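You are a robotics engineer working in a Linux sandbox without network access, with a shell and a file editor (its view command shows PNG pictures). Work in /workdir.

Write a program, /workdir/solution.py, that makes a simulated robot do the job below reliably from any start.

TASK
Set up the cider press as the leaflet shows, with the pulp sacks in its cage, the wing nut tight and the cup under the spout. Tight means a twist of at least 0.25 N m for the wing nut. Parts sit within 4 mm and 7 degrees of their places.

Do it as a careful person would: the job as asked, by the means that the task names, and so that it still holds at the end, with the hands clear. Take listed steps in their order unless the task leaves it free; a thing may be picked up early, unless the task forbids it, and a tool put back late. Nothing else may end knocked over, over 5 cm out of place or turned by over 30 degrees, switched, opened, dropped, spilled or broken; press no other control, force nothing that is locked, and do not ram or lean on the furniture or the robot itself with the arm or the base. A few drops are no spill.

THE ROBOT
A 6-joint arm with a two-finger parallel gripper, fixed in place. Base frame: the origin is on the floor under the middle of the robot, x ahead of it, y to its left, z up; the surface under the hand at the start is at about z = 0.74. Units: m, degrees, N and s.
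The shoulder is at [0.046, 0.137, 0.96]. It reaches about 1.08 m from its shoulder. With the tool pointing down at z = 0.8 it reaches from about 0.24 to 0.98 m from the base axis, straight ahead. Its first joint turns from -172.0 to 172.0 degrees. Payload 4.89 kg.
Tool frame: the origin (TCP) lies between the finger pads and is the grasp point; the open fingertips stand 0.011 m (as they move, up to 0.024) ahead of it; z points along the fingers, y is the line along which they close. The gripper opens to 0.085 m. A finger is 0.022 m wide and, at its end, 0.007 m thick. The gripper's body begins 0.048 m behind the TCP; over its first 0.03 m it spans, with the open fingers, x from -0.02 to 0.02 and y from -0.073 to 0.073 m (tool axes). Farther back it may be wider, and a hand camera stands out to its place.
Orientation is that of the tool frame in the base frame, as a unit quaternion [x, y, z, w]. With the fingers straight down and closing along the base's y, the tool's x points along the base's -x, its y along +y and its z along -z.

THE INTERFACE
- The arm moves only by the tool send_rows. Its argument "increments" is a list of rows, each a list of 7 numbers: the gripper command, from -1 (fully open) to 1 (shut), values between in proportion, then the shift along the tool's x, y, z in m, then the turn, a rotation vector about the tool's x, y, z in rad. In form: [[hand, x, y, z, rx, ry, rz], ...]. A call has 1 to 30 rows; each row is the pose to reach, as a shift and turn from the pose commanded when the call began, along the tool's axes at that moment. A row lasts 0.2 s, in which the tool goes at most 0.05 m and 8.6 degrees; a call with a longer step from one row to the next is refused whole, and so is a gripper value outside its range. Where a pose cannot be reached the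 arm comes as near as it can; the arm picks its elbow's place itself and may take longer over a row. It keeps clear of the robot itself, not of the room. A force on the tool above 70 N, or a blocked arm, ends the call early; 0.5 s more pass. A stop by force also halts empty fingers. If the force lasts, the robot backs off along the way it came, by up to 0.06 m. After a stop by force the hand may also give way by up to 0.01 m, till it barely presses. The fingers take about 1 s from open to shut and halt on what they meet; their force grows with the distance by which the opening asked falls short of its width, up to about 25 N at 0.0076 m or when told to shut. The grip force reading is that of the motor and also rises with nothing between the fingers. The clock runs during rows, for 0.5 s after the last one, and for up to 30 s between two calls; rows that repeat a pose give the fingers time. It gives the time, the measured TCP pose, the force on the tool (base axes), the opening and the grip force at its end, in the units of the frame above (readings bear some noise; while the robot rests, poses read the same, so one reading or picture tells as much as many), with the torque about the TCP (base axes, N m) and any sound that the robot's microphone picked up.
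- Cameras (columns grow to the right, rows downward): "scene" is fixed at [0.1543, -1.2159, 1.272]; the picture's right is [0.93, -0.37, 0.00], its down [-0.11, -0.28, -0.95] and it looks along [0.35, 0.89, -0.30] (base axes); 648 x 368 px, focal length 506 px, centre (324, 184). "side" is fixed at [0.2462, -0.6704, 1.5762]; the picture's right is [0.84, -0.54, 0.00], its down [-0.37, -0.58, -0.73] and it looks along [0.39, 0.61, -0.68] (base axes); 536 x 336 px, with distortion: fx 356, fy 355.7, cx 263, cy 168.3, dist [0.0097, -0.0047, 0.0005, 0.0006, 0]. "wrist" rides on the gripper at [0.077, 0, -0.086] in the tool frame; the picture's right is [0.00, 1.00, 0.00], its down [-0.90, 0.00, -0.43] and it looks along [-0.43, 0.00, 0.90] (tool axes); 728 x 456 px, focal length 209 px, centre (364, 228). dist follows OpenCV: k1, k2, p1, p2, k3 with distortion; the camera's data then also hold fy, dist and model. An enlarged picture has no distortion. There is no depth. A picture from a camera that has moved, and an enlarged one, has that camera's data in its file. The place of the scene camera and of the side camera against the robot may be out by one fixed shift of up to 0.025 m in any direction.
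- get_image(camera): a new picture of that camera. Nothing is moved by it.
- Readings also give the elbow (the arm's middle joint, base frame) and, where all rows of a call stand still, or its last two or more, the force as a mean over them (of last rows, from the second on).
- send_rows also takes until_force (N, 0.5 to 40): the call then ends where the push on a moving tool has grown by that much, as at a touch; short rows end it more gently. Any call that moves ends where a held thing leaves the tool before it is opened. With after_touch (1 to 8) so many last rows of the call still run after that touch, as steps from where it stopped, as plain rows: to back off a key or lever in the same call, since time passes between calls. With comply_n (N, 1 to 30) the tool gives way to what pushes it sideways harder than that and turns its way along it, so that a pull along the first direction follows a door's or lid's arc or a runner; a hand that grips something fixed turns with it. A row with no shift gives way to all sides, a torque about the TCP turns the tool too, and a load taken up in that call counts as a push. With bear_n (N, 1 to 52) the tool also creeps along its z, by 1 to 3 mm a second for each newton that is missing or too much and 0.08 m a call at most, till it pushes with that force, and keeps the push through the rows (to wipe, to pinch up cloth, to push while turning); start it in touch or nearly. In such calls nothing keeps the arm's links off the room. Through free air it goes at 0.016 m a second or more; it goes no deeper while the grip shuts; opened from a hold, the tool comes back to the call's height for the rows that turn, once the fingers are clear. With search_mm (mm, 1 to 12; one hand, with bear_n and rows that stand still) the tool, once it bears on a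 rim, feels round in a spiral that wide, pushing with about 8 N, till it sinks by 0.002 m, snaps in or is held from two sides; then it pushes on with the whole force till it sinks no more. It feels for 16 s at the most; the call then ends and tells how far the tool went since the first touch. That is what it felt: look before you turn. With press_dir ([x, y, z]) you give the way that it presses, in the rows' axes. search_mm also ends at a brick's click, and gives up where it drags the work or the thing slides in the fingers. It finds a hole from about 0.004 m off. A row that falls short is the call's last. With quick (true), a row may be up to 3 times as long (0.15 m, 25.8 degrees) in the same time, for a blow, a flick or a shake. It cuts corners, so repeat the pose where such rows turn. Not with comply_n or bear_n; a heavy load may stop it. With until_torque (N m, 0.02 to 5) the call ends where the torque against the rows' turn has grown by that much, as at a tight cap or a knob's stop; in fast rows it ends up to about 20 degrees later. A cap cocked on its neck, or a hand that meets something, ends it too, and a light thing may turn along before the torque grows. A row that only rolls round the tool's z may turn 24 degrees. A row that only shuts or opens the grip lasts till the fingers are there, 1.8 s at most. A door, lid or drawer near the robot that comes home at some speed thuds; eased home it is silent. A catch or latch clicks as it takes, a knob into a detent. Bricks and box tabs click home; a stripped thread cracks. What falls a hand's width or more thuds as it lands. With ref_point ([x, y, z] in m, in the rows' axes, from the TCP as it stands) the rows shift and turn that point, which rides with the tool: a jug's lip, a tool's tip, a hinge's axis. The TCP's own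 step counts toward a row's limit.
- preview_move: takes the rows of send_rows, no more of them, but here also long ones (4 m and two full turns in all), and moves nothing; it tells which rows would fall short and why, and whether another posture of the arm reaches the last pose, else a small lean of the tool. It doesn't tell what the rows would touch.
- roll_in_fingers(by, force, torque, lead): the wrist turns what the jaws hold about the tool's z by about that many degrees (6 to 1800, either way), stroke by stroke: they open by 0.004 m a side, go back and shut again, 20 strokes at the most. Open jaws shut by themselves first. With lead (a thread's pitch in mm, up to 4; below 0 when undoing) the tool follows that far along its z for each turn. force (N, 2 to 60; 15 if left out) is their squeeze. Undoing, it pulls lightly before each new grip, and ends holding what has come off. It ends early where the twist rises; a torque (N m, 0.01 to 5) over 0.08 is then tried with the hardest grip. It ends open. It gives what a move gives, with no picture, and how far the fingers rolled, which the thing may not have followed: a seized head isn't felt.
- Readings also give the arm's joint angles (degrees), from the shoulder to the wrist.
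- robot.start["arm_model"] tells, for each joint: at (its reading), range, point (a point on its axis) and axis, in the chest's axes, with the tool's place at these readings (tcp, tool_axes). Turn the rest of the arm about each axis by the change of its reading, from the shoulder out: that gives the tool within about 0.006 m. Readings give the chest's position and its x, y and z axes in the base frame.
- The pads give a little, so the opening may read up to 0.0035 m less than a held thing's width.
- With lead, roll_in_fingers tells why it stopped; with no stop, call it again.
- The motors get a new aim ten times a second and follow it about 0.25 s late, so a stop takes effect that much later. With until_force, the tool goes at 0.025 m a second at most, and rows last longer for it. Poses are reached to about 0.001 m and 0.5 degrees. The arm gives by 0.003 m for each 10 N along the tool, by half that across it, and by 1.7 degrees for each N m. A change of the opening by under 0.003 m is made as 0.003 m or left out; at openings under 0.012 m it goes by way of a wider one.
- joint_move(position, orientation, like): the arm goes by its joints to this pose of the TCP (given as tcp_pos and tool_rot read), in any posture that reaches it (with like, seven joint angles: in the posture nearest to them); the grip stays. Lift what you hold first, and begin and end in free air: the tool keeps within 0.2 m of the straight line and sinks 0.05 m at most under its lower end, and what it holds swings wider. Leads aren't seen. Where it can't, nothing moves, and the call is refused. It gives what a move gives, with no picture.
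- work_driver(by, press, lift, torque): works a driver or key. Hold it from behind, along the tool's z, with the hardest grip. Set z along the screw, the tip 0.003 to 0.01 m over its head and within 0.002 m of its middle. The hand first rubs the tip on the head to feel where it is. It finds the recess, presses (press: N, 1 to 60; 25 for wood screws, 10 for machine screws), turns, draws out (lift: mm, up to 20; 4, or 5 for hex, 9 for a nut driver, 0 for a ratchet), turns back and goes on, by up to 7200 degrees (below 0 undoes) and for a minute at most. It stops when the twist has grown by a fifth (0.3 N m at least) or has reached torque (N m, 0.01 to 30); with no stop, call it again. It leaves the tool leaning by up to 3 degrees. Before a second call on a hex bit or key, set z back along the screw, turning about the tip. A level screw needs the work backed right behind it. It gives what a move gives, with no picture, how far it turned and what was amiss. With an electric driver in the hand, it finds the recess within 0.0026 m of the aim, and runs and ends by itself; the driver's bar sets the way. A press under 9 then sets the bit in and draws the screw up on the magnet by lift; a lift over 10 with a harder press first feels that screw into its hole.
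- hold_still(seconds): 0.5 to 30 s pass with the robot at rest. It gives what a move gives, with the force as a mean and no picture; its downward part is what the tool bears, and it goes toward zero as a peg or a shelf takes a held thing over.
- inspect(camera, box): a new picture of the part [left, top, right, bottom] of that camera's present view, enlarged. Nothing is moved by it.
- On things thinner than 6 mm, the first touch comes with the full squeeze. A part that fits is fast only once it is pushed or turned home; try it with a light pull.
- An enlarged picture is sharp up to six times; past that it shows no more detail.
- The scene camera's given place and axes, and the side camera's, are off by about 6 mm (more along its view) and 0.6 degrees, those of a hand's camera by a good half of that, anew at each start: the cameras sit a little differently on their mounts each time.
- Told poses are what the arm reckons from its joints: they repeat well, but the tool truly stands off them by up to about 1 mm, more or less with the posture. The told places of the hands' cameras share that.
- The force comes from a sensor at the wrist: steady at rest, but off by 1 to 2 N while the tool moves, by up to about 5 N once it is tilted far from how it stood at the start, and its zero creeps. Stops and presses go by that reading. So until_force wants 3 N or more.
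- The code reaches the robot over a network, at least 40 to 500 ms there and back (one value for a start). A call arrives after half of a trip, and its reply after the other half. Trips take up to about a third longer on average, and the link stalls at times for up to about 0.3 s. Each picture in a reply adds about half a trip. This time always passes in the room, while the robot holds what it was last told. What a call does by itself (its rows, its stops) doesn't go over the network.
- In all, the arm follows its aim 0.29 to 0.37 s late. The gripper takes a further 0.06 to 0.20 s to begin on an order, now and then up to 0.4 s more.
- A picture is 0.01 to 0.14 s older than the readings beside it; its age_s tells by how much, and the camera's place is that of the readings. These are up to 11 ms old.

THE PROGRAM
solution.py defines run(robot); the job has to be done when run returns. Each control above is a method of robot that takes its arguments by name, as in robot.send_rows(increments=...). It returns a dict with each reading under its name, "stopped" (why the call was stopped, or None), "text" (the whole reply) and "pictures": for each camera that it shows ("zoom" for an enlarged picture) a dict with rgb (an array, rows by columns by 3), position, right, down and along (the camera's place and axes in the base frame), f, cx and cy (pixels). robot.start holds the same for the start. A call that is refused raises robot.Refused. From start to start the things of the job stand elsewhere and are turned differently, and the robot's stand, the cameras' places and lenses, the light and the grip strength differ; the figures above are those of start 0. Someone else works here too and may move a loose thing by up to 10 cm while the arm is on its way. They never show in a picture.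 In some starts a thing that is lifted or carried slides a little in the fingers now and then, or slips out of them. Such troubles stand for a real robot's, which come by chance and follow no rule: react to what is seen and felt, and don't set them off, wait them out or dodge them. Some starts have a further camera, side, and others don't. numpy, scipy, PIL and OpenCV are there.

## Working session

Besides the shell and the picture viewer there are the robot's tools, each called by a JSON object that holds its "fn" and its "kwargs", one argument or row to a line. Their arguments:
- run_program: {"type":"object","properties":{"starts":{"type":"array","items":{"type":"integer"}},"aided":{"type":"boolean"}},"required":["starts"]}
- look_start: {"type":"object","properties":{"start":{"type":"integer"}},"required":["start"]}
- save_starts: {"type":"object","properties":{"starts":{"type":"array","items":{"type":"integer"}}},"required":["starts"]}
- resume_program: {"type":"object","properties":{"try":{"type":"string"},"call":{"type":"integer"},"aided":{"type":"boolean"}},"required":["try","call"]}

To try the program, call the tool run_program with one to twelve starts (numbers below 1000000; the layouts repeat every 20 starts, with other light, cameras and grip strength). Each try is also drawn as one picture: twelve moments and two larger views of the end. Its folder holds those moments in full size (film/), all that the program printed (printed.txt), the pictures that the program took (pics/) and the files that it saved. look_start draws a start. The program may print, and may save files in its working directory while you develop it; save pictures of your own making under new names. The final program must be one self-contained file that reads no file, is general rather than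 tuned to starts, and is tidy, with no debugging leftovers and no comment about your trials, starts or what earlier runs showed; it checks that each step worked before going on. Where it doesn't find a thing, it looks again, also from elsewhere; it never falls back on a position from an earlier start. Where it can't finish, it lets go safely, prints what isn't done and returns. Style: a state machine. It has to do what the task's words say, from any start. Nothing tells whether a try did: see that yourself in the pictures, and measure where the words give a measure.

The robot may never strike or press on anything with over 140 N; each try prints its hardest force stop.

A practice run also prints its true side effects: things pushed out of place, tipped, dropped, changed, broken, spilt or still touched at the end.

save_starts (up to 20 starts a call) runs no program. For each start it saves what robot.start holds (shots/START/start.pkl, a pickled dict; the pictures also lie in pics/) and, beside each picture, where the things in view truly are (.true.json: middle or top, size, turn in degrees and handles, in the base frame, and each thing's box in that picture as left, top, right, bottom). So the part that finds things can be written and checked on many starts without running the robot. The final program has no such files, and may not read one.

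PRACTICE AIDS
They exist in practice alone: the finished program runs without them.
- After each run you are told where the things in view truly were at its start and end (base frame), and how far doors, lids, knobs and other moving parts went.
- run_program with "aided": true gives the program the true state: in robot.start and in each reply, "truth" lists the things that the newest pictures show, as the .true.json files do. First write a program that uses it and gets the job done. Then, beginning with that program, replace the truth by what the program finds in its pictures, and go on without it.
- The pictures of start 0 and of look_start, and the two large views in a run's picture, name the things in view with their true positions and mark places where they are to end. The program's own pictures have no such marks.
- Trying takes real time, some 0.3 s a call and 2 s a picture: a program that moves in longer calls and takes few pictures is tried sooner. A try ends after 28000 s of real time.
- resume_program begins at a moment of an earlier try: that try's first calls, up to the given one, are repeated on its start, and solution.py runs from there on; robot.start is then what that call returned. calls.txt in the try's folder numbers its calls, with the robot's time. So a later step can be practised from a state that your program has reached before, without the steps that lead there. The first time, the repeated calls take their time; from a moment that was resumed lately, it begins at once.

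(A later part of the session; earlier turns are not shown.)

```bash
cd /workdir; cat src/g_find.py src/g_plan.py
```

```text
# ---------------------------------------------------------------------------------------------------------------
# Searching the table
# ---------------------------------------------------------------------------------------------------------------

CELL, TILE, DIRECTIONS = 3 * MM, 40, 8

# Each paint's brightness, redness and yellowness, on the scale of View.blurred, and how far they may stray.
PAINTS = {'wood': ((5.1, 0.31, 0.43), (0.5, 0.14, 0.12)), 'sack': ((5.25, 0.21, 0.43), (0.5, 0.14, 0.13)),
          'brown': ((4.45, 0.42, 0.38), (0.5, 0.16, 0.16)), 'red': ((4.1, 1.05, 0.15), (0.6, 0.4, 0.15)),
          'brass': ((4.8, 0.32, 0.66), (0.6, 0.16, 0.18)), 'steel': ((5.05, 0.1, 0.1), (0.6, 0.12, 0.12)),
          'cream': ((5.2, 0.13, 0.15), (0.5, 0.12, 0.12)), 'black': ((3.9, 0.15, 0.12), (0.55, 0.2, 0.2))}


def likeness(colours, paint):
    red, green, blue = np.moveaxis(colours, -1, 0)
    usual, stray = PAINTS[paint]
    return np.exp(-0.5 * np.sum(((np.stack([green, red - green, green - blue], -1) - usual) / stray) ** 2, -1))


def paint_match(views, shape, place, others=()):
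    """How well the pictures show a model's paints where they should, from 0 to 1."""
    colours, paints = [np.zeros((0, 3))], [shape.paints[:0]]
    for view in views:
        eye = apply(inverse(place), view.camera[:3, 3])
        index = np.flatnonzero(np.sum(unit(eye - shape.skin) * shape.skin_normals, 1) > 0.35)
        index = index[::1 + len(index) // 500]
        index = index[~shape.hides(shape.skin[index], eye)]
        index = index[view.unhidden(apply(place, shape.skin[index]), others)]
        if len(index):
            colours.append(view.sample(view.project(apply(place, shape.skin[index]))[0][None], 1)[0])
            paints.append(shape.paints[index])
    colours, paints = np.vstack(colours), np.concatenate(paints)
    shares = [likeness(colours[paints == paint], paint).mean() for paint in PAINTS if np.sum(paints == paint) > 3]
    return np.prod(shares) ** (1 / len(shares)) if shares else 0.0


# How light the sackcloth is on a sack's flat side and on its round side, row by row from the top.
STAINS = ('537764775388 843322779763 522153332231 631443221226 255527425956 298788356523',
          '834454696445 625873466553 124851346464 233434124435 572025312536 598559943665')


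def right_way_up(views, place):
    """A sack has the same shape either way up. Of its two poses, this is the one in which its stains match."""
    y, z = np.meshgrid(np.arange(-44, 45, 8), np.arange(55, 14, -8))
    outward = np.stack([np.cos(y / 42.5), np.sin(y / 42.5), 0 * y], -1)
    sides = (np.stack([15.7 + 0 * y, y, z], -1), -X), (59.5 * outward + np.stack([1.2 + 0 * y, 0 * y, z], -1), outward)

    def match(guess):
        total = 0.0
        for view, ((points, normals), rows) in itertools.product(views, zip(sides, STAINS)):
            pixels, depths = view.project(apply(guess, points * MM))
            facing = np.sum(unit(apply(inverse(guess), view.camera[:3, 3]) - points * MM) * normals, -1) > 0.4
            shades = view.sample(pixels, 2.5 * MM * view.focal / depths.mean())[..., 2]
            stains = np.array([list(row) for row in rows.split()], float) - 4.5
            total += np.sum(facing * (shades - shades.mean(0)) * stains)
        return total

    return max(place, place @ shift(z=70 * MM) @ turn(X, 180), key=match)


def sack_in_cage(views, seat, others):
    """The level pose near its seat at which the rim of a sack's top best parts light from dark."""
    shape, half, reach = SHAPES['sack'], 80, 22
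    top = shape.points[:, 2] > shape.bounds[1, 2] - 0.1 * MM
    rim, inward = shape.points[top] - shape.middle, -unit((shape.sides[0] + shape.sides[1])[top] * (1, 1, 0))
    x, y = np.mgrid[-half:half + 1, -half:half + 1] * MM + shape.middle[:2, None, None]
    cells, slopes = apply(seat, np.stack([x, y, 0 * x + shape.bounds[1, 2]], -1)), 0
    for view in views:
        slope = np.array(np.gradient(view.sample(view.project(cells)[0], 1)[..., 1]))
        slopes += view.unhidden(cells.reshape(-1, 3), others).reshape(x.shape) * slope / (np.hypot(*slope) + 0.06)
    windows = sliding_window_view(slopes, (2 * reach + 1,) * 2, axis=(1, 2))
    turns, contrasts = [turn(Z, yaw) for yaw in range(-30, 31)], []
    for yaw in turns:
        i, j = np.round(apply(yaw, rim)[:, :2] / MM).astype(int).T + half - reach
        contrasts.append(np.einsum('nk,knij->ij', apply(yaw, inward)[:, :2], windows[:, i, j]))
    best, i, j = np.unravel_index(np.argmax(contrasts), np.shape(contrasts))
    middle = shape.middle + np.array([i - reach, j - reach, 0]) * MM
    return seat @ shift(*middle) @ turns[best] @ shift(*-shape.middle)


def edge_maps(view, scale):
    """For each direction, how near each pixel lies to a clear edge that faces that way, beyond mere chance."""
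    image = view.blurred(0.6 * MM / scale)
    dx, dy = (cv2.Sobel(image, cv2.CV_32F, *order) / 4 for order in ((1, 0), (0, 1)))
    xx, yy, xy = (dx * dx).sum(2), (dy * dy).sum(2), (dx * dy).sum(2)
    facing, slope = 0.5 * np.arctan2(2 * xy, xx - yy), np.hypot(xx - yy, 2 * xy) ** 0.5
    rows, columns = np.indices(slope.shape, np.float32)
    ahead, behind = (cv2.remap(slope, columns + side * np.cos(facing), rows + side * np.sin(facing), cv2.INTER_LINEAR)
                     for side in (1, -1))
    strength = (slope >= ahead) * (slope > behind) * slope ** 2 / (slope ** 2 + 0.08 ** 2)
    brush = cv2.getStructuringElement(cv2.MORPH_ELLIPSE, (2 * round(2.5 * MM / scale) + 1,) * 2)
    maps = []
    for direction in np.arange(DIRECTIONS) * np.pi / DIRECTIONS:
        near = cv2.dilate(strength * np.cos(facing - np.float32(direction)) ** 12, brush)
        maps.append(cv2.GaussianBlur(near, (0, 0), 1.5 * MM / scale) - 0.6 * cv2.blur(near, (round(0.03 / scale),) * 2))
    return (120 * np.array(maps)).astype(np.int8)


@functools.cache
def rough_outline(kind, direction):
    index = SHAPES[kind].outline(SHAPES[kind].middle + 0.4 * unit(direction))
    return index[np.linspace(0, len(index) - 1, 64).astype(int)]


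class Sweep:
    """Tries a model at every cell of a patch of the table, against the edges in several pictures."""

    def __init__(self, views, corners, floor, radius=0.115, height=0.205):
        self.views, self.low, self.high = views, np.r_[corners.min(0)[:2], floor], corners.max(0)
        self.border, levels = round(radius / CELL), round(height / CELL) + 1
        self.tiles = np.ceil(np.ptp(corners, axis=0)[:2] / CELL / TILE).astype(int)
        x, y = (np.arange(-self.border, count * TILE + self.border) for count in self.tiles)
        cells = np.stack(np.meshgrid(x, y, 0, indexing='ij'), -1)[:, :, 0] * CELL + self.low
        self.windows = []
        for view in views:
            maps = edge_maps(view, view.project(corners.mean(0))[1] / view.focal)
            volume = np.zeros((DIRECTIONS, levels, len(x), len(y)), np.int8)
            for level in range(levels):
                pixels = view.project(cells + level * CELL * Z)[0].round().astype(int)
                inside = view.contains(pixels)
                volume[:, level, inside] = maps[:, pixels[inside][:, 1], pixels[inside][:, 0]]
            self.windows.append(sliding_window_view(volume, (TILE, TILE), axis=(2, 3)))

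    def covers(self, point):
        return np.all((point[:2] > self.low[:2]) & (point[:2] < self.high[:2]))

    def scores(self, kind, place):
        """The match at each cell, for a pose that has the model's middle over the origin and the floor at z = 0."""
        shape, total = SHAPES[kind], np.zeros((self.tiles[0], TILE, self.tiles[1], TILE), np.int16)
        tiles = np.array(list(np.ndindex(*self.tiles)))
        centres = self.low + np.c_[tiles + 0.5, np.zeros(len(tiles))] * TILE * CELL
        for view, windows in zip(self.views, self.windows):
            sights = unit(view.camera[:3, 3] - centres - apply(place, shape.middle)) @ place[:3, :3]
            index = np.array([rough_outline(kind, tuple(sight)) for sight in np.round(5 * sights)])
            points, tangents = apply(place, shape.points[index]), shape.tangents[index] @ place[:3, :3].T
            spots = centres[:, None] + points
            along = view.project(spots + MM * tangents)[0] - view.project(spots)[0]
            facing = np.round(np.arctan2(along[..., 0], -along[..., 1]) * DIRECTIONS / np.pi).astype(int) % DIRECTIONS
            for (i, j), directions, (x, y, z) in zip(tiles, facing, np.round(points / CELL).astype(int).swapaxes(1, 2)):
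                total[i, :, j] += windows[directions, z, x + self.border + i * TILE, y + self.border + j * TILE].sum(
                    0, dtype=np.int16)
        return total.reshape(self.tiles * TILE)

    def guesses(self, kind, places, taken, count):
        """The best poses among those given, at cells that are apart and not within one of the things taken."""
        scores = np.array([self.scores(kind, place) for place in places])
        best, which = scores.max(0), scores.argmax(0)
        peaks = np.argwhere(best == maximum_filter(best, 7))
        found = []
        for i, j in peaks[np.argsort(-best[tuple(peaks.T)])][:8 * count]:
            place = shift(*self.low + (i * CELL, j * CELL, 0)) @ places[which[i, j]]
            if len(found) < count and not any(thing.overlaps(SHAPES[kind], place) for thing in taken):
                found.append(place)
        return found


def resting(kind, attitude, height=0.0):
    """The pose in which a part, turned so, has its middle over the origin and its lowest point at a height."""
    shape = SHAPES[kind]
    return shift(*-apply(attitude, shape.middle)[:2], height - apply(attitude, shape.corners)[:, 2].min()) @ attitude


def resting_poses(kind):
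    """The poses in which a part may lie on the table or a mat: as usual, tilted over a mat's edge, or fallen."""
    yaws = [turn(Z, yaw) for yaw in range(0, 360, 5)]
    distinct = yaws[:len(yaws) // SYMMETRY[kind]]
    tilts = [turn(yaw[:3, 0], 10) for yaw in yaws[::12]]
    groups = [[resting(kind, yaw, height) for yaw in distinct for height in (0, MAT_TOP)],
              [resting(kind, tilt @ yaw) for yaw in distinct[::2] for tilt in tilts]]
    return groups + [[resting(kind, yaw @ attitude, height) for yaw in yaws[::2] for height in (0, MAT_TOP)]
                     for attitude in FALLEN.get(kind, ())]


class Backdrop:
    """Stands in for a known body, and rules out what is seen in front of it as well as behind."""

    def __init__(self, shape):
        self.shape, self.middle, self.radius = shape, shape.middle, shape.radius

    def hides(self, points, eye, grow):
        return self.shape.hides(eye + 3 * (points - eye), eye, grow + 2 * MM)


def recognition(views, kind, guess, others, least_paint=0.0, **options):
    """Fits a model. Gives its pose and a score from its edges and its paint, which glare may spoil."""
    place, support = fit(views, SHAPES[kind], guess, others, **options)
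    if SYMMETRY[kind] == ALL_ROUND:
        place = place @ turn(Z, -yaw_of(inverse(guess) @ place))
    return place, support * max(paint_match(views, SHAPES[kind], place, others), least_paint) ** 0.5


def best_match(kind, sweeps, world):
    """The best match for a part where nothing else is known to lie: its score and its pose."""
    shape, ignored = SHAPES[kind], world.of_kind('table', 'mats', 'cloth')
    if kind == 'housed pin':
        ignored += world.of_kind('holder')
    taken = [thing for thing in world.things if thing not in ignored]
    others = [(Backdrop(body), place) for body, place in world.bodies(*ignored)]

    def tried(sweep, guess):
        place, score = recognition(sweep.views, kind, guess, others, most=150, in_sight=0.6)
        height = apply(place, shape.corners)[:, 2].min() - sweep.low[2]
        plausible = (-6 * MM < height < MAT_TOP + 6 * MM and angle_between(place[2, :3], guess[2, :3]) < 22
                     and not any(thing.overlaps(shape, place) for thing in taken))
        return score * plausible, place, sweep

    matches = [tried(sweep, guess) for sweep, places in itertools.product(sweeps, resting_poses(kind))
               for guess in sweep.guesses(kind, places, taken, 4)]
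    if kind in HALVES:
        matches += [tried(sweep, place @ turn(Z, slats * 20)) for slats in (-2, -1, 1, 2)
                    for _, place, sweep in sorted(matches, key=lambda match: -match[0])[:3]]
    return max(matches, key=lambda match: match[0], default=(0, None))[:2]


def spot_stand(views, corners, table):
    """The stand's rough pose on a patch of the table, or None."""
    sweep = Sweep(views, corners, table, radius=0.17, height=0.25)
    guesses = sweep.guesses('stand', [resting('stand', turn(Z, yaw)) for yaw in range(0, 360, 5)], [], 4)
    place, support = max((fit(views, SHAPES['stand'], guess, reaches=(12, 6, 3),
                              prior=stiffness((20, 20, 0.1), (0.05, 0.05, 10))) for guess in guesses),
                         key=lambda match: match[1])
    return place if support > 0.2 else None


def spot_mats(views, guess):
    """The pose of the pair of mats, from guesses round the place where the stand suggests them."""
    level = stiffness((30, 30, 0.01), (0.05, 0.05, 2))
    fits = (fit(views, SHAPES['mats'], shift(x, y) @ guess, reaches=(25, 12, 5, 2), prior=level, most=150)
            for x in np.arange(-0.12, 0.13, 0.03) for y in (-0.03, 0, 0.03))
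    return max(fits, key=lambda match: match[1])[0]


# The most distinct kinds are looked for first.
SEARCH_ORDER = ('disc', 'plate', 'high half', 'low half', 'plank', 'sack', 'nut', 'cup', 'block', 'pin', 'sleeve',
                'peg')
# In how many turns about its own axis each looks the same.
ALL_ROUND = 72
SYMMETRY = {'disc': 12, 'high half': 1, 'low half': 1, 'plank': 1, 'sack': 1, 'nut': 2, 'block': 2,
            **dict.fromkeys(('plate', 'cup', 'housed pin', 'pin', 'sleeve', 'peg'), ALL_ROUND)}
# How parts lie once they have fallen over.
FALLEN = {'sack': [turn(Y, -90), turn(Y, 90)], 'sleeve': [turn(Y, 90)], 'pin': [turn(Y, 88)], 'cup': [turn(Y, 86)],
          'nut': [turn(Y, 90) @ turn(Z, roll) for roll in (-18.5, 18.5)],
          **dict.fromkeys(HALVES, [turn(Y, 90) @ turn(Z, roll) for roll in (-10, 10)])}


# ---------------------------------------------------------------------------------------------------------------
# Choosing grasps and ways
# ---------------------------------------------------------------------------------------------------------------

def round_pinches(width, floor, cost=0.0):
    return [((0, 0, floor), yaw, width, cost) for yaw in range(0, 180, 15)]


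def slat_pinches():
    """Over the hoop on any slat, or on the middle ones as shallow as the sacks and the planks in the cage demand."""
    depths = [(76, 10.8, 0, angle) for angle in range(-80, 81, 20)]
    depths += [(*depth, angle) for depth in ((82, 10.8, 3), (95, 7.6, 4)) for angle in (-20, 0, 20)]
    return [(apply(turn(Z, angle), (66 + width / 2, 0, floor)), angle, width, cost + (angle / 35) ** 2)
            for floor, width, cost, angle in depths]


# Where each part may be pinched, in its own frame: the fingertips' lowest point, the yaw of the line along which
# they close, the width there and a cost.
PINCHES = {
    'disc': round_pinches(27.6, 9.5),
    'sleeve': round_pinches(21.8, 66),
    **dict.fromkeys(HALVES, slat_pinches()),
    'pin': round_pinches(13.4, 73),
    'sack': [((37.6, y, 48), 0, 43.8, (abs(y) - 19) / 2) for y in (-24, -19, 19, 24)],
    'plank': [((42.2, 0, 16), 90, 13.6, 0)],
    'block': [((x, 0, 17.5), 90, 25.6, 0) for x in (-20, 20)],
    'plate': round_pinches(31.2, 8.5),
    'nut': [((0, 0, 5), 0, 31.6, 0)],
    'cup': round_pinches(50.5, 26),
}
# The same for parts that have fallen over, in the frame of each of their fallen attitudes.
FALLEN_PINCHES = {
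    'sack': [[((-35, 0, 45.5), 0, 70, 0)], [((35, 0, -30.5), 0, 70, 0)]],
    'sleeve': [[((72, 0, -7.5), 90, 21.8, 0)]],
    'pin': [[((80, 0, -1), 90, 13.4, 0)]],
    'cup': [[((34, 0, -8), 90, 49.5, 0)]],
    'nut': [[((11, 0, 5), 0, 22, 0)]],
    **dict.fromkeys(HALVES, [[((8, y, -12), 90, 7.6, 6), ((58, y, -12), 90, 7.6, 4)] for y in (-69.8, 69.8)]),
}
SPARE_TO_TAKE = 14 * MM
STEEPEST = 75


class Grasp:
    """The tool's pose in a part's frame, and the part's width between the pads.

    skews: a shut pad also meets the part beside the pinch, and so turns it a little.
    """

    def __init__(self, tool, width, cost=0.0, skews=False):
        self.tool, self.width, self.cost, self.skews = tool, width, cost, skews

    def opening(self, spare):
        return min(self.width + spare, WIDEST)


@functools.cache
def grasps_of(kind):
    """Each pinch with the hand leaning by various angles, as far as the part itself leaves room."""
    grasps = []
    for attitude, pinches in zip([pose()] + FALLEN.get(kind, []), [PINCHES[kind]] + FALLEN_PINCHES.get(kind, [])):
        for (floor, yaw, width, cost), lean, flip in itertools.product(pinches, range(-80, 81, 10), (90, -90)):
            rise = 6 * np.cos(np.radians(lean)) + 11 * abs(np.sin(np.radians(lean)))
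            tool = (inverse(attitude) @ shift(*(np.add(floor, (0, 0, rise)) * MM)) @ turn(Z, yaw + flip)
                    @ turn(Y, lean) @ TOOL_DOWN @ shift(z=6 * MM - fingertip_reach(width * MM)))
            points = apply(inverse(tool), SHAPES[kind].cloud)
            if all(hand_shape(opening).distance(points).min() > 0.8 * MM
                   for opening in ((width + 4) * MM, min(width * MM + SPARE_TO_TAKE, WIDEST))):
                skews = hand_shape(width * MM).distance(points).min() < -0.8 * MM
                grasps.append(Grasp(tool, width * MM, cost, skews))
    return grasps


def lean_of(tool):
    return angle_between(tool[:3, 2], -Z)


class Planner:
    """Judges poses of the hand against the world, and finds free ways between them.

    Ways have some slack, in degrees and millimetres, that stops have not, so that the arm can always leave a stop.
    """

    OVER_PARTS, SLACK = 0.135, 3.5

    def __init__(self, world, kinematics):
        self.world, self.kinematics = world, kinematics

    def raised(self, tool, opening, height, load=None):
        """The pose straight above in which neither the hand nor its load, a (thing, grasp), is lower than a height."""
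        lowest = apply(tool, hand_shape(opening).corners)[:, 2].min()
        if load:
            lowest = min(lowest, apply(tool @ inverse(load[1].tool), load[0].shape.corners)[:, 2].min())
        return shift(z=max(0.0, height - lowest)) @ tool

    def safe_height(self, tool):
        """How high the hand and its load have to rise from here before they go across."""
        near_stand = np.hypot(*(tool[:2, 3] - self.world.stand.place[:2, 3])) < 0.11
        return self.world.table + (SPINDLE_TIP + 20 * MM if near_stand else self.OVER_PARTS)

    def reach_cost(self, tool, slack=0):
        """What a pose costs the arm; without end where it is out of reach or a link comes near something."""
        angles = self.kinematics.solve(tool, slack)
        if angles is None or self.world.arm_clearance(self.kinematics.spheres(tool, angles)) < (10 - slack) * MM:
            return np.inf
        return (20 / angles[2]) ** 4 + (angles[5] / 170) ** 6

    def stop_cost(self, tool, thing, grasp, spare, limit=np.inf, least=1.0 * MM):
        """What it costs to take or leave a part here, coming and going straight from above."""
        cost = (lean_of(tool) / 35) ** 2
        hand = hand_shape(grasp.opening(spare))
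        if cost >= limit or lean_of(tool) > STEEPEST or (cost := cost + self.reach_cost(tool)) >= limit:
            return np.inf
        room = min(self.world.clearance(hand_shape(grasp.opening(gap)), tool, [thing])
                   for gap in np.linspace(0, spare, 2 + int(spare / 0.02)))
        if room < least or (cost := cost + 12 * MM / room) >= limit or self.world.overhung(hand, tool, [thing]):
            return np.inf
        return cost + self.reach_cost(self.raised(tool, grasp.width, self.safe_height(tool), (thing, grasp)))

    def best_goal(self, thing, grasp, goals, spare, start, limit, known):
        """The cheapest of the goals for a part that is held with this grasp, and its cost."""
        best, roll = None, self.kinematics.roll(start)
        for goal in goals:
            tool = goal @ grasp.tool
            key = (tool.round(4) + 0.0).tobytes()
            if key not in known:
                known[key] = self.stop_cost(tool, thing, grasp, spare)
            cost = known[key] + abs(self.kinematics.roll(tool) - roll) / 400
            if cost < limit:
                best, limit = goal, cost
        return best, limit

    def transfer(self, thing, errand, banned=()):
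        """The cheapest grasp that is free both where the part lies and at a goal of the errand, with that goal.

        A grasp grows dearer as it is tried again and again on the same part.
        """
        picks = []
        for grasp in grasps_of(thing.kind):
            tool = thing.place @ grasp.tool
            if grasp not in banned and abs(tool[2, 1]) < 0.45 and lean_of(tool) < STEEPEST:
                goals = errand.goals(self, grasp)
                least_lean = min((lean_of(goal @ grasp.tool) for goal in goals), default=180)
                if least_lean < STEEPEST:
                    cost = grasp.cost + 2 * (thing.grasps_tried.count(grasp) // 2)
                    picks.append((cost + (lean_of(tool) / 35) ** 2 + (least_lean / 35) ** 2, cost, grasp, tool, goals))
        best, limit, first_bound, known = None, np.inf, 0, {}
        for bound, cost, grasp, tool, goals in sorted(picks, key=lambda pick: pick[0]):
            if bound + 1.2 >= limit or best and bound > first_bound + 1.5:
                break
            cost += self.stop_cost(tool, thing, grasp, SPARE_TO_TAKE, limit - cost - 0.6, 2 * MM)
            if cost < limit:
                goal, rest = self.best_goal(thing, grasp, goals, errand.spare, tool, limit - cost, known)
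                if goal is not None:
                    first_bound = first_bound if best else bound
                    best, limit = (grasp, goal), cost + rest
        return best

    def free(self, tool, opening, load, margin=12 * MM, slack=0):
        ignored = [load[0]] if load else []
        return (self.reach_cost(tool, slack) < np.inf
                and self.world.clearance(hand_shape(opening), tool, ignored, margin) >= margin
                and (not load or self.world.clearance(load[0].shape, tool @ inverse(load[1].tool), ignored, margin)
                     >= margin))

    def crossings(self, start, end, load):
        """Ways across: with a load kept as level as it is, else by the shortest swing of the wrist."""
        if load:
            yaw = yaw_of(end @ inverse(start))
            for angle in (yaw, yaw - np.copysign(360, yaw)):
                upright = pose(end[:3, 3], (turn(Z, -angle) @ end)[:3, :3])
                distance, swing = gap_between(start, upright)
                count = int(max(distance / 0.04, (abs(angle) + swing) / 7))
                twist = twist_between(start, upright)
                path = [twisted(start, share * twist, start[:3, 3]) for share in np.linspace(0, 1, count + 2)[1:]]
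                path = [twisted(tool, np.r_[0, 0, 0, 0, 0, np.radians(angle) * (index + 1) / len(path)], tool[:3, 3])
                        for index, tool in enumerate(path)]
                if np.all(abs(np.diff([self.kinematics.roll(tool) for tool in [start] + path])) < 90):
                    yield path
        yield self.kinematics.between(start, end)

    def route(self, start, end, opening, load=None):
        """A free way that goes up, across and down, or None. If need be, it arches upward and toward the robot."""
        extras = sorted(itertools.product((0, 0.05, 0.1, 0.16), repeat=2), key=sum)
        for slack, arch, (extra_start, extra_end) in itertools.product((0, self.SLACK), (0, 0.08, 0.16), extras):
            first = self.raised(start, opening, self.safe_height(start) + extra_start, load)
            last = self.raised(end, opening, self.safe_height(end) + extra_end, load)
            if self.reach_cost(first, self.SLACK) + self.reach_cost(last, slack) < np.inf:
                for path in self.crossings(first, last, load):
                    bulges = arch * np.sin(np.linspace(0, np.pi, len(path) + 1)[1:])
                    path = [shift(-bulge, 0, bulge) @ tool for bulge, tool in zip(bulges, path)]
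                    if all(self.free(tool, opening, load, slack=slack) for tool in path):
                        return [straight(start, first), path, straight(last, end)]
        return None
```

```bash
cd /workdir; cat src/h_steps.py; sed -n 1,260p src/z_main.py
```

```text
# ---------------------------------------------------------------------------------------------------------------
# Errands: the leaflet's steps, and putting a part aside
# ---------------------------------------------------------------------------------------------------------------

class Errand:
    """Where a part is to be let go, and how.

    aside: how far from the goal, along the stand's x, it comes down before it is moved in.
    overrun: how far past the goal the hand may feel for it. slack: how far short of the goal a touch may come.
    spare: by how much the fingers open.
    """

    aside, overrun, slack, spare = 0.0, 4 * MM, 3.5 * MM, 6 * MM

    def goals(self, planner, grasp):
        raise NotImplementedError

    def landing(self, world, goal):
        """Where the part should be once it is let go."""
        return goal

    def retreat(self, tool):
        """The way that the opened hand has to go before it may rise."""
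        return []


class Step(Errand):
    """A part and its seat in the stand's frame. It sits equally well in so many turns about its own axis.

    leeway: by how much it may be shifted, raised, turned and tilted and still count as down at its seat.
    """

    leeway = 15 * MM, 3.5 * MM, 25, 6

    def __init__(self, name, kind, position, yaw=0, turns=1, aside=0):
        self.name, self.kind, self.turns, self.aside = name, kind, turns, aside * MM
        self.seat = shift(*np.multiply(position, MM)) @ turn(Z, yaw)
        self.troubles = 0

    def seats(self, world):
        return [world.stand.place @ self.seat @ turn(Z, 360 * index / self.turns) for index in range(self.turns)]

    def goals(self, planner, grasp):
        return self.seats(planner.world)

    def error(self, world, part):
        """How far the part's middle is shifted from its seat, in the seat's axes, and how far the part is turned."""
        place = inverse(self.seats(world)[0]) @ part.place
        yaw = 0 if self.kind in ROUND else wrapped(yaw_of(place), 360 / self.turns)
        return apply(place, part.shape.middle) - part.shape.middle, yaw

    def miss(self, world, part):
        """How far a part is from the seat, as a share of what is allowed."""
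        offset, yaw = self.error(world, part)
        return max(np.linalg.norm(offset) / (4 * MM), np.hypot(yaw, tilt_of(part.place)) / 7)

    def is_down(self, world, part):
        """Whether the part stands on what is to bear it, at its seat or close by."""
        offset, yaw = self.error(world, part)
        return np.all(np.abs([np.hypot(*offset[:2]), offset[2], yaw, tilt_of(part.place)]) < self.leeway)

    def guess(self, world, part, views):
        """The pose from which to fit a part that is down."""
        return part.place


class CageStep(Step):
    """A cage half has to bring its eyes to the places of the pins as well."""

    def miss(self, world, part):
        strays = apply(part.place, EYES) - apply(self.seats(world)[0], EYES)
        return max(super().miss(world, part), np.linalg.norm(strays, axis=1).max() / (4 * MM))


class PinStep(Step):
    """A pin goes where the cage's upper eye really is."""

    slack = 9 * MM

    def seats(self, world):
        seats = super().seats(world)
        eyes = apply(world.of_kind('high half')[0].place, EYES)
        offset = min(eyes - seats[0][:3, 3], key=np.linalg.norm)
        return [shift(*offset[:2]) @ seat for seat in seats]


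class SackStep(Step):
    """The fingers do not fit into the cage beside a sack, so it is let go with them just over the rim.

    The spindle leaves only an off-centre pinch. The sack's far end sinks as the grip fades, so that end starts high
    and the fingers open wide.
    """

    overrun, slack, spare = 0.0, 2 * MM, 30 * MM
    leeway = 28 * MM, 8 * MM, 35, 12

    def goals(self, planner, grasp):
        side, middle = np.sign(grasp.tool[1, 3]), SHAPES['sack'].middle
        goal = (self.seats(planner.world)[0] @ shift(2 * MM, -side * MM) @ shift(*middle) @ turn(X, -10 * side)
                @ shift(*-middle))
        lowest = apply(goal @ grasp.tool, hand_shape(grasp.width).corners)[:, 2].min()
        return [shift(z=planner.world.table + CAGE_TOP + 2.5 * MM - lowest) @ goal]

    def landing(self, world, goal):
        return self.seats(world)[0]

    def guess(self, world, part, views):
        return sack_in_cage(views, self.seats(world)[0], world.bodies(part))


class PuttingBack(Errand):
    """Lets a part go with the tool where it took it."""

    slack = 15 * MM

    def __init__(self, tool):
        self.tool = tool

    def goals(self, planner, grasp):
        return [self.tool @ inverse(grasp.tool)]


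class Shifting(Errand):
    """Lays a fallen part down where, and turned so that, the hand can stand it up."""

    slack = 15 * MM

    def __init__(self, planner, part, parking):
        rest, lying, self.places = resting(part.kind, pose(rotation=part.place[:3, :3])), part.place, []
        places = [spot @ rest for spot in planner.world.free_spots(part, rest, part)]
        for part.place in sorted(places, key=lambda place: place[0, 2])[:24]:
            if len(self.places) < 8 and planner.transfer(part, parking):
                self.places.append(part.place)
        part.place = lying

    def goals(self, planner, grasp):
        return self.places


class Parking(Errand):
    """Sets a part upright on a free spot, a pin into a holder.

    A fallen sack or nut can only be held by its base and its top. It is set down tilted over the far edge of its base,
    as little as the lower finger allows. As the barely opened fingers draw back, the upper one tips it onto its base.
    """

    TILTS = {'sack': 26.5, 'nut': 36}
    slack = 15 * MM

    def __init__(self, world, part, elsewhere=False):
        self.kind = part.kind
        if part.kind in self.TILTS:
            self.spare = 3.5 * MM
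        if part.kind == 'pin':
            others = [pin.middle for pin in world.of_kind('pin') if pin is not part]
            self.spots = [holder.place @ turn(Z, yaw) for holder in world.of_kind('holder') for yaw in range(0, 360, 30)
                          if all(np.linalg.norm(holder.middle - other) > 0.04 for other in others)]
        else:
            self.spots = world.free_spots(part, resting(part.kind, pose()), None if elsewhere else part)

    def goals(self, planner, grasp):
        tipping, side = self.kind in self.TILTS and abs(grasp.tool[0, 2]) > 0.95, np.sign(grasp.tool[0, 2])
        if not tipping and lean_of(grasp.tool) > 66.5:
            return []
        rest = resting(self.kind, turn(Y, side * self.TILTS[self.kind] if tipping else 0))
        return [goal for goal in (spot @ rest for spot in self.spots)
                if not tipping or planner.free(self.retreat(goal @ grasp.tool)[-1], grasp.width, None, MM)]

    def landing(self, world, goal):
        pivot = min(apply(goal, SHAPES[self.kind].corners), key=lambda corner: corner[2])
        return shift(*pivot) @ turn(np.cross(goal[:3, 2], Z), tilt_of(goal)) @ shift(*-pivot) @ goal

    def retreat(self, tool):
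        if abs(tool[2, 1]) < 0.5:
            return []
        return [shift(*-length * MM * unit(tool[:3, 2] * (1, 1, 0))) @ tool for length in (5, 12, 20, 28, 36, 48, 65)]


EYES = np.array([(0, -86.8, 90), (0, 86.8, 90)]) * MM
ROUND = ('sleeve', 'pin', 'plate', 'nut', 'cup')
NUT_SEAT, NUT_PITCH = 230 * MM, 2 * MM


def leaflet():
    return [Step('drain disc', 'disc', (0, 0, 90), turns=12),
            Step('spindle sleeve', 'sleeve', (0, 0, 114), turns=12),
            CageStep('low-eyed cage half', 'low half', (0, 0, 90), aside=3),
            CageStep('high-eyed cage half', 'high half', (0, 0, 90), 180, aside=-2),
            PinStep('left cage pin', 'pin', (0, 86.8, 112), turns=12),
            PinStep('right cage pin', 'pin', (0, -86.8, 112), turns=12),
            SackStep('far pulp sack', 'sack', (0, 0, 98)),
            SackStep('near pulp sack', 'sack', (0, 0, 98), 180),
            Step('far plank', 'plank', (0, 0, 168)),
            Step('near plank', 'plank', (0, 0, 168), 180),
            Step('left block', 'block', (0, 26.4, 182), turns=2),
            Step('right block', 'block', (0, -26.4, 182), turns=2),
            Step('thrust plate', 'plate', (0, 0, 208), turns=12),
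            Step('wing nut', 'nut', (0, 0, 240), turns=12),
            Step('cup', 'cup', (-129.4, 0, 17), turns=12, aside=-25)]


# ---------------------------------------------------------------------------------------------------------------
# The job
# ---------------------------------------------------------------------------------------------------------------

FAINT, CLEAR = 0.14, 0.18  # scores of a fit
GLARE = 0.2  # the least that paint counts for where a part is expected
TIGHT = 0.42  # N m
JOSTLED = {'low half': HALVES, 'high half': HALVES, 'pin': HALVES, 'sack': ('sack',) + HALVES,
           'plank': ('plank',) + HALVES, 'block': ('block',)}
MOST_TROUBLES, MOST_CORRECTIONS, MOST_STROKES = 12, 10, 24


class Trouble(Exception):
    """Something that keeps a state from going on."""


def surroundings(thing, margin=25 * MM):
    return np.vstack([thing.corners + offset for offset in margin * np.vstack([np.eye(3), -np.eye(3)])])


class Job:
    """A state machine: each state is a method that returns the next one."""

    def __init__(self, robot):
        self.robot, self.arm = robot, Arm(robot)
        self.steps = leaflet()
        self.world = self.planner = None
        self.step = self.steps[0]
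        self.errand = self.part = self.grasp = self.origin = self.taken_at = self.goal = self.load = None
        self.views, self.banned = [], []
        self.strokes = 0
        self.nut_tight = False

    def run(self):
        state = self.find_stand
        while state:
            state = self.attempt(state)

    def attempt(self, state):
        """Runs a state and gives the next. Trouble leads to recovery, and too much of it in one step to the end."""
        try:
            following = state()
        except (Trouble, self.robot.Refused, np.linalg.LinAlgError) as trouble:
            print(f'{self.step.name}: {trouble}')
            self.step.troubles += 1
            following = {self.find_stand: self.find_stand, self.give_up: self.report}.get(state, self.recover)
        if self.step.troubles >= MOST_TROUBLES and following not in (None, self.report):
            return self.give_up
        return following

    # Moving

    def feel(self, path, **options):
        """Moves, and tells whether a touch ended the move."""
        stopped = self.arm.follow(path, **options)
        if self.load and (self.arm.opening < self.grasp.width / 2 or 'left the tool' in (stopped or '')):
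            place = self.arm.tool @ inverse(self.grasp.tool)
            on_table = shift(z=self.world.table - place[2, 3]) @ place
            spots = self.origin, self.errand.landing(self.world, self.goal), on_table
            self.part.place = next(spot for spot in spots if np.hypot(*(spot - place)[:2, 3]) < 0.03)
            self.load = None
            raise Trouble('the part has slipped out of the fingers')
        if not stopped and 'bear_n' not in options and gap_between(self.arm.tool, path[-1])[0] > 8 * MM:
            raise Trouble('a pose is out of reach')
        return bool(stopped)

    def follow(self, path, **options):
        if self.feel(path, **options):
            raise Trouble('the hand has met something')

    def go(self, tool):
        """Goes up, across and down to a pose; the way down among the things is felt. Tells whether there is a way."""
        legs = self.planner.route(self.arm.aim, tool, self.arm.opening, self.load)
        if legs is None or not self.arm.reaches(sum(legs, [])):
            return False
        clear = self.planner.raised(tool, self.arm.opening, self.planner.safe_height(tool), self.load)
        for leg, options in ((legs[0], {}), (legs[1], {}), ([clear], {}), ([tool], {'until_force': 6})):
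            if max(np.divide(gap_between(self.arm.tool, leg[-1]), (2 * MM, 1))) > 1:
                self.follow(leg, **options)
        return True

    def rise(self):
        """Feels straight up till it is clear of the things. If something holds it back, it returns and tells so."""
        start = self.arm.aim
        top = self.planner.raised(start, self.arm.opening, self.planner.safe_height(start), self.load)
        if top[2, 3] > start[2, 3] + MM and self.feel(straight(start, top, 5 * MM), until_force=12):
            self.feel(straight(self.arm.aim, start, 3 * MM), until_force=12)
            return False
        return True

    def lower(self, tool):
        """Feels straight down to a pose, slowly at first and at last, and tells how far above it the tool stops."""
        start, height = self.arm.aim, self.arm.aim[2, 3] - tool[2, 3]
        path = []
        while height > 0:
            gentle = height < 24 * MM or len(path) < 14
            height = max(0.0, height - (1.2 if gentle else 5) * MM)
            path.append(shift(z=height) @ tool)
        self.feel(path or [start], until_force=4)
        return self.arm.tool[2, 3] - tool[2, 3]

    def ease_in(self, tool):
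        """Lowers the part to its goal, and where it catches on an edge, feels round for the way on."""
        errand, centre, lowest = self.errand, np.zeros(3), np.inf
        ring = list(arc(1.3 * MM, 0, 0, 300, 6)) + list(arc(2.6 * MM, 0, 20, 340, 9))
        offsets = [centre]
        while offsets:
            offset = centre + offsets.pop(0)
            target = shift(*offset - errand.overrun * Z) @ tool
            self.feel([shift(z=self.arm.aim[2, 3] - target[2, 3]) @ target], until_force=8)
            height = self.lower(target) - errand.overrun
            if height < errand.slack:
                return
            if height < lowest - 3 * MM:
                centre, lowest, offsets = offset, height, list(ring)
            elif height < 10 * MM and len(offsets) < len(ring) - 4 and errand.overrun:
                return
            self.feel([shift(z=2.5 * MM) @ self.arm.aim])
        raise Trouble('the part catches on its way down')

    def let_go(self):
        """Opens the fingers a little, after lowering what they hold onto whatever is below it."""
        arm = self.arm
        if self.load:
            self.lower(shift(z=self.world.table - arm.aim[2, 3]) @ arm.aim)
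            self.part.place, self.load = arm.tool @ inverse(self.grasp.tool), None
        if arm.asked_opening == 0:
            arm.set_opening(min(arm.opening + 6 * MM, WIDEST))

    # Looking

    def look(self, points, distance, lean, bearing, yaw=0):
        """A picture of the points from the best free viewpoint of this kind, or None."""
        for tool in viewpoints((points.min(0) + points.max(0)) / 2, distance, lean, bearing, yaw):
            if self.planner.free(tool, self.arm.opening, None, 30 * MM) and self.go(tool):
                return self.arm.picture(points)
        return None

    def looks(self, points, distance, angles, count):
        """Pictures from the first so many of the viewpoints that can be reached."""
        views = list(itertools.islice(filter(None, (self.look(points, distance, *kind) for kind in angles)), count))
        if len(views) < 2:
            raise Trouble('there is no free viewpoint')
        return views

    def look_closely(self, things):
        """Pictures from both sides of the first thing; after trouble, more of them and from other angles."""
        thing, setbacks = things[0], self.step.troubles // 3
        side = (1 if self.arm.tool[1, 3] < thing.middle[1] else -1) * (-1) ** thing.tries
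        bearing = side * (65 + 25 * wrapped(setbacks, 3))
        angles = [(24, bearing), (24, -bearing), (30, 0), (35, 45), (35, -45), (15, 120), (15, -120), (0, 0)]
        points = np.vstack([surroundings(each) for each in things])
        return self.looks(points, 0.27, angles, 3 if thing.tries or setbacks else 2)

    def look_over(self, patch):
        swing = 25 * wrapped(self.step.troubles, 3)
        angles = [(18, 80 + swing, -90), (25, swing, -90), (18, swing - 80, -90), (10, 180, -90), (20, 45), (20, -45)]
        return self.looks(patch + 0.02 * Z, 0.9 * np.ptp(patch, axis=0).max(), angles, 3)

    def confirm(self, thing, views, least=CLEAR, **options):
        """Fits a thing anew where it is thought to be, and tells whether it is there."""
        place, score = recognition(views, thing.kind, thing.place, self.world.bodies(thing), **options)
        if score >= least:
            thing.place = place
        return score >= least

    def settle(self, thing, step):
        """Measures a part at its seat, with its height and its tilt taken as known, and tells whether it shows."""
        height, guess = step.seats(self.world)[0][2, 3], step.guess(self.world, thing, self.views)
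        level = shift(*apply(guess, thing.shape.middle)[:2], height) @ resting(thing.kind, turn(Z, yaw_of(guess)))
        place, score = max((recognition(self.views, thing.kind, level, self.world.bodies(thing), GLARE, reaches=reaches,
                                        prior=stiffness((5, 5, 0.2), (0.1, 0.1, 5)))
                            for reaches in ((4, 2, 1), (10, 7, 4, 2, 1))), key=lambda match: match[1])
        if score >= FAINT:
            thing.place = place
        return score >= FAINT

    def wants_correction(self, thing, step):
        """Whether a part that is down is too far from its seat, or is a neighbour that needs a look of its own.

        A pin that is down is held by the cage's eyes.
        """
        seen = self.settle(thing, step) or thing is self.part
        allowed = 2 if thing.kind == 'pin' else 0.6 if thing.corrections < 2 else 0.7
        if seen and step.miss(self.world, thing) <= allowed:
            return False
        thing.corrections += 1
        return thing.corrections <= MOST_CORRECTIONS

    def renew(self, sweeps):
        """Forgets the loose parts that are no longer where they were, and looks for all that are missing."""
        world = self.world
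        for sweep, thing in itertools.product(sweeps, world.loose()):
            if thing in world.things and sweep.covers(thing.middle) and not self.confirm(thing, sweep.views, FAINT):
                world.things.remove(thing)
        for kind in SEARCH_ORDER:
            models = ('pin', 'housed pin') if kind == 'pin' else (kind,)
            while len(world.of_kind(kind)) < max(1, sum(step.kind == kind for step in self.steps)):
                score, place = max((best_match(model, sweeps, world) for model in models), key=lambda match: match[0])
                if score < FAINT:
                    break
                world.add(kind, place)

    def holds(self):
        """Two fits of the part in the fingers, each a grasp and a score: close to the grasp known, and anywhere."""
        part = self.part
        part.place = self.arm.tool @ inverse(self.grasp.tool)
        view = self.arm.picture(surroundings(part, 10 * MM))
        expected, axes = view.tool @ inverse(self.grasp.tool), view.tool[:3, :3]
        close = {'reaches': (3, 2, 1), 'prior': stiffness((0.8, 0.5, 0.8), (2, 1.5, 3), axes)}
        anywhere = {'reaches': (10, 6, 3, 2, 1), 'prior': stiffness((8, 0.7, 8), (2, 10, 4), axes)}
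        fits = (recognition([view], part.kind, expected, (), GLARE, **options) for options in (close, anywhere))
        return [(Grasp(inverse(place) @ view.tool, self.grasp.width), score) for place, score in fits]

    def measure_hold(self):
        """Finds how the part sits in the fingers, and tells whether it could be made out.

        That it has slid is believed only where a second picture, with another background, shows the same.
        """
        (grasp, score), (slid, better) = self.holds()
        if better > 1.3 * score or score < FAINT:
            self.follow([shift(z=0.025) @ self.arm.aim], until_force=8)
            (close, again), (slid_too, better_too) = self.holds()
            if better + better_too > 1.3 * (score + again) and gap_between(slid.tool, slid_too.tool)[0] < 2.5 * MM:
                grasp, score = slid_too, max(better, better_too)
            elif again > score:
                grasp, score = close, again
        if score >= FAINT:
            self.grasp, self.load = grasp, (self.part, grasp)
        return score >= FAINT

    def stand_in_place(self):
        stand = self.world.stand
        view, others = self.arm.picture(surroundings(stand, 0)), self.world.bodies(stand)
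        (_, support), (place, better) = (fit([view], stand.shape, stand.place, others, reaches=(reach, 3, 1.5),
                                             prior=stiffness((doubt, doubt, 0.3), (0.1, 0.1, doubt)))
                                         for reach, doubt in ((3, 0.3), (8, 8)))
        return support > 0.1 and (better < 1.3 * support or gap_between(place, stand.place)[0] < 6 * MM)

    def track_stand(self, views, least, exact=False):
        """Fits the stand anew, takes note if it has been pushed, and tells whether it could be made out."""
        stand = self.world.stand
        place, support = fit(views, stand.shape, stand.place, self.world.bodies(stand),
                             prior=stiffness((10, 10, 0.3), (0.05, 0.05, 10)))
        if support >= least and (exact or max(np.divide(gap_between(place, stand.place), (1.8 * MM, 1.2))) > 1):
            self.world.move_stand(place)
        return support >= least

    # States: finding things

    def find_stand(self):
        """Finds the stand, and with it the camera's true seat on the hand."""
        arm, table = self.arm, 0.74
        self.world, arm.mount = None, CAMERA_MOUNT
        self.follow([shift(z=max(0.0, 1.2 - arm.tool[2, 3])) @ arm.tool])
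        for x, y in np.roll([(0.68, 0.07), (0.62, -0.15), (0.62, 0.3)], -self.step.troubles, axis=0):
            self.follow(arm.kinematics.between(arm.tool, shift(x, y, 1.22) @ TOOL_DOWN))
            stand = spot_stand([arm.picture()], box((0.4, 1), (y - 0.45, y + 0.45), (table,)), table)
```

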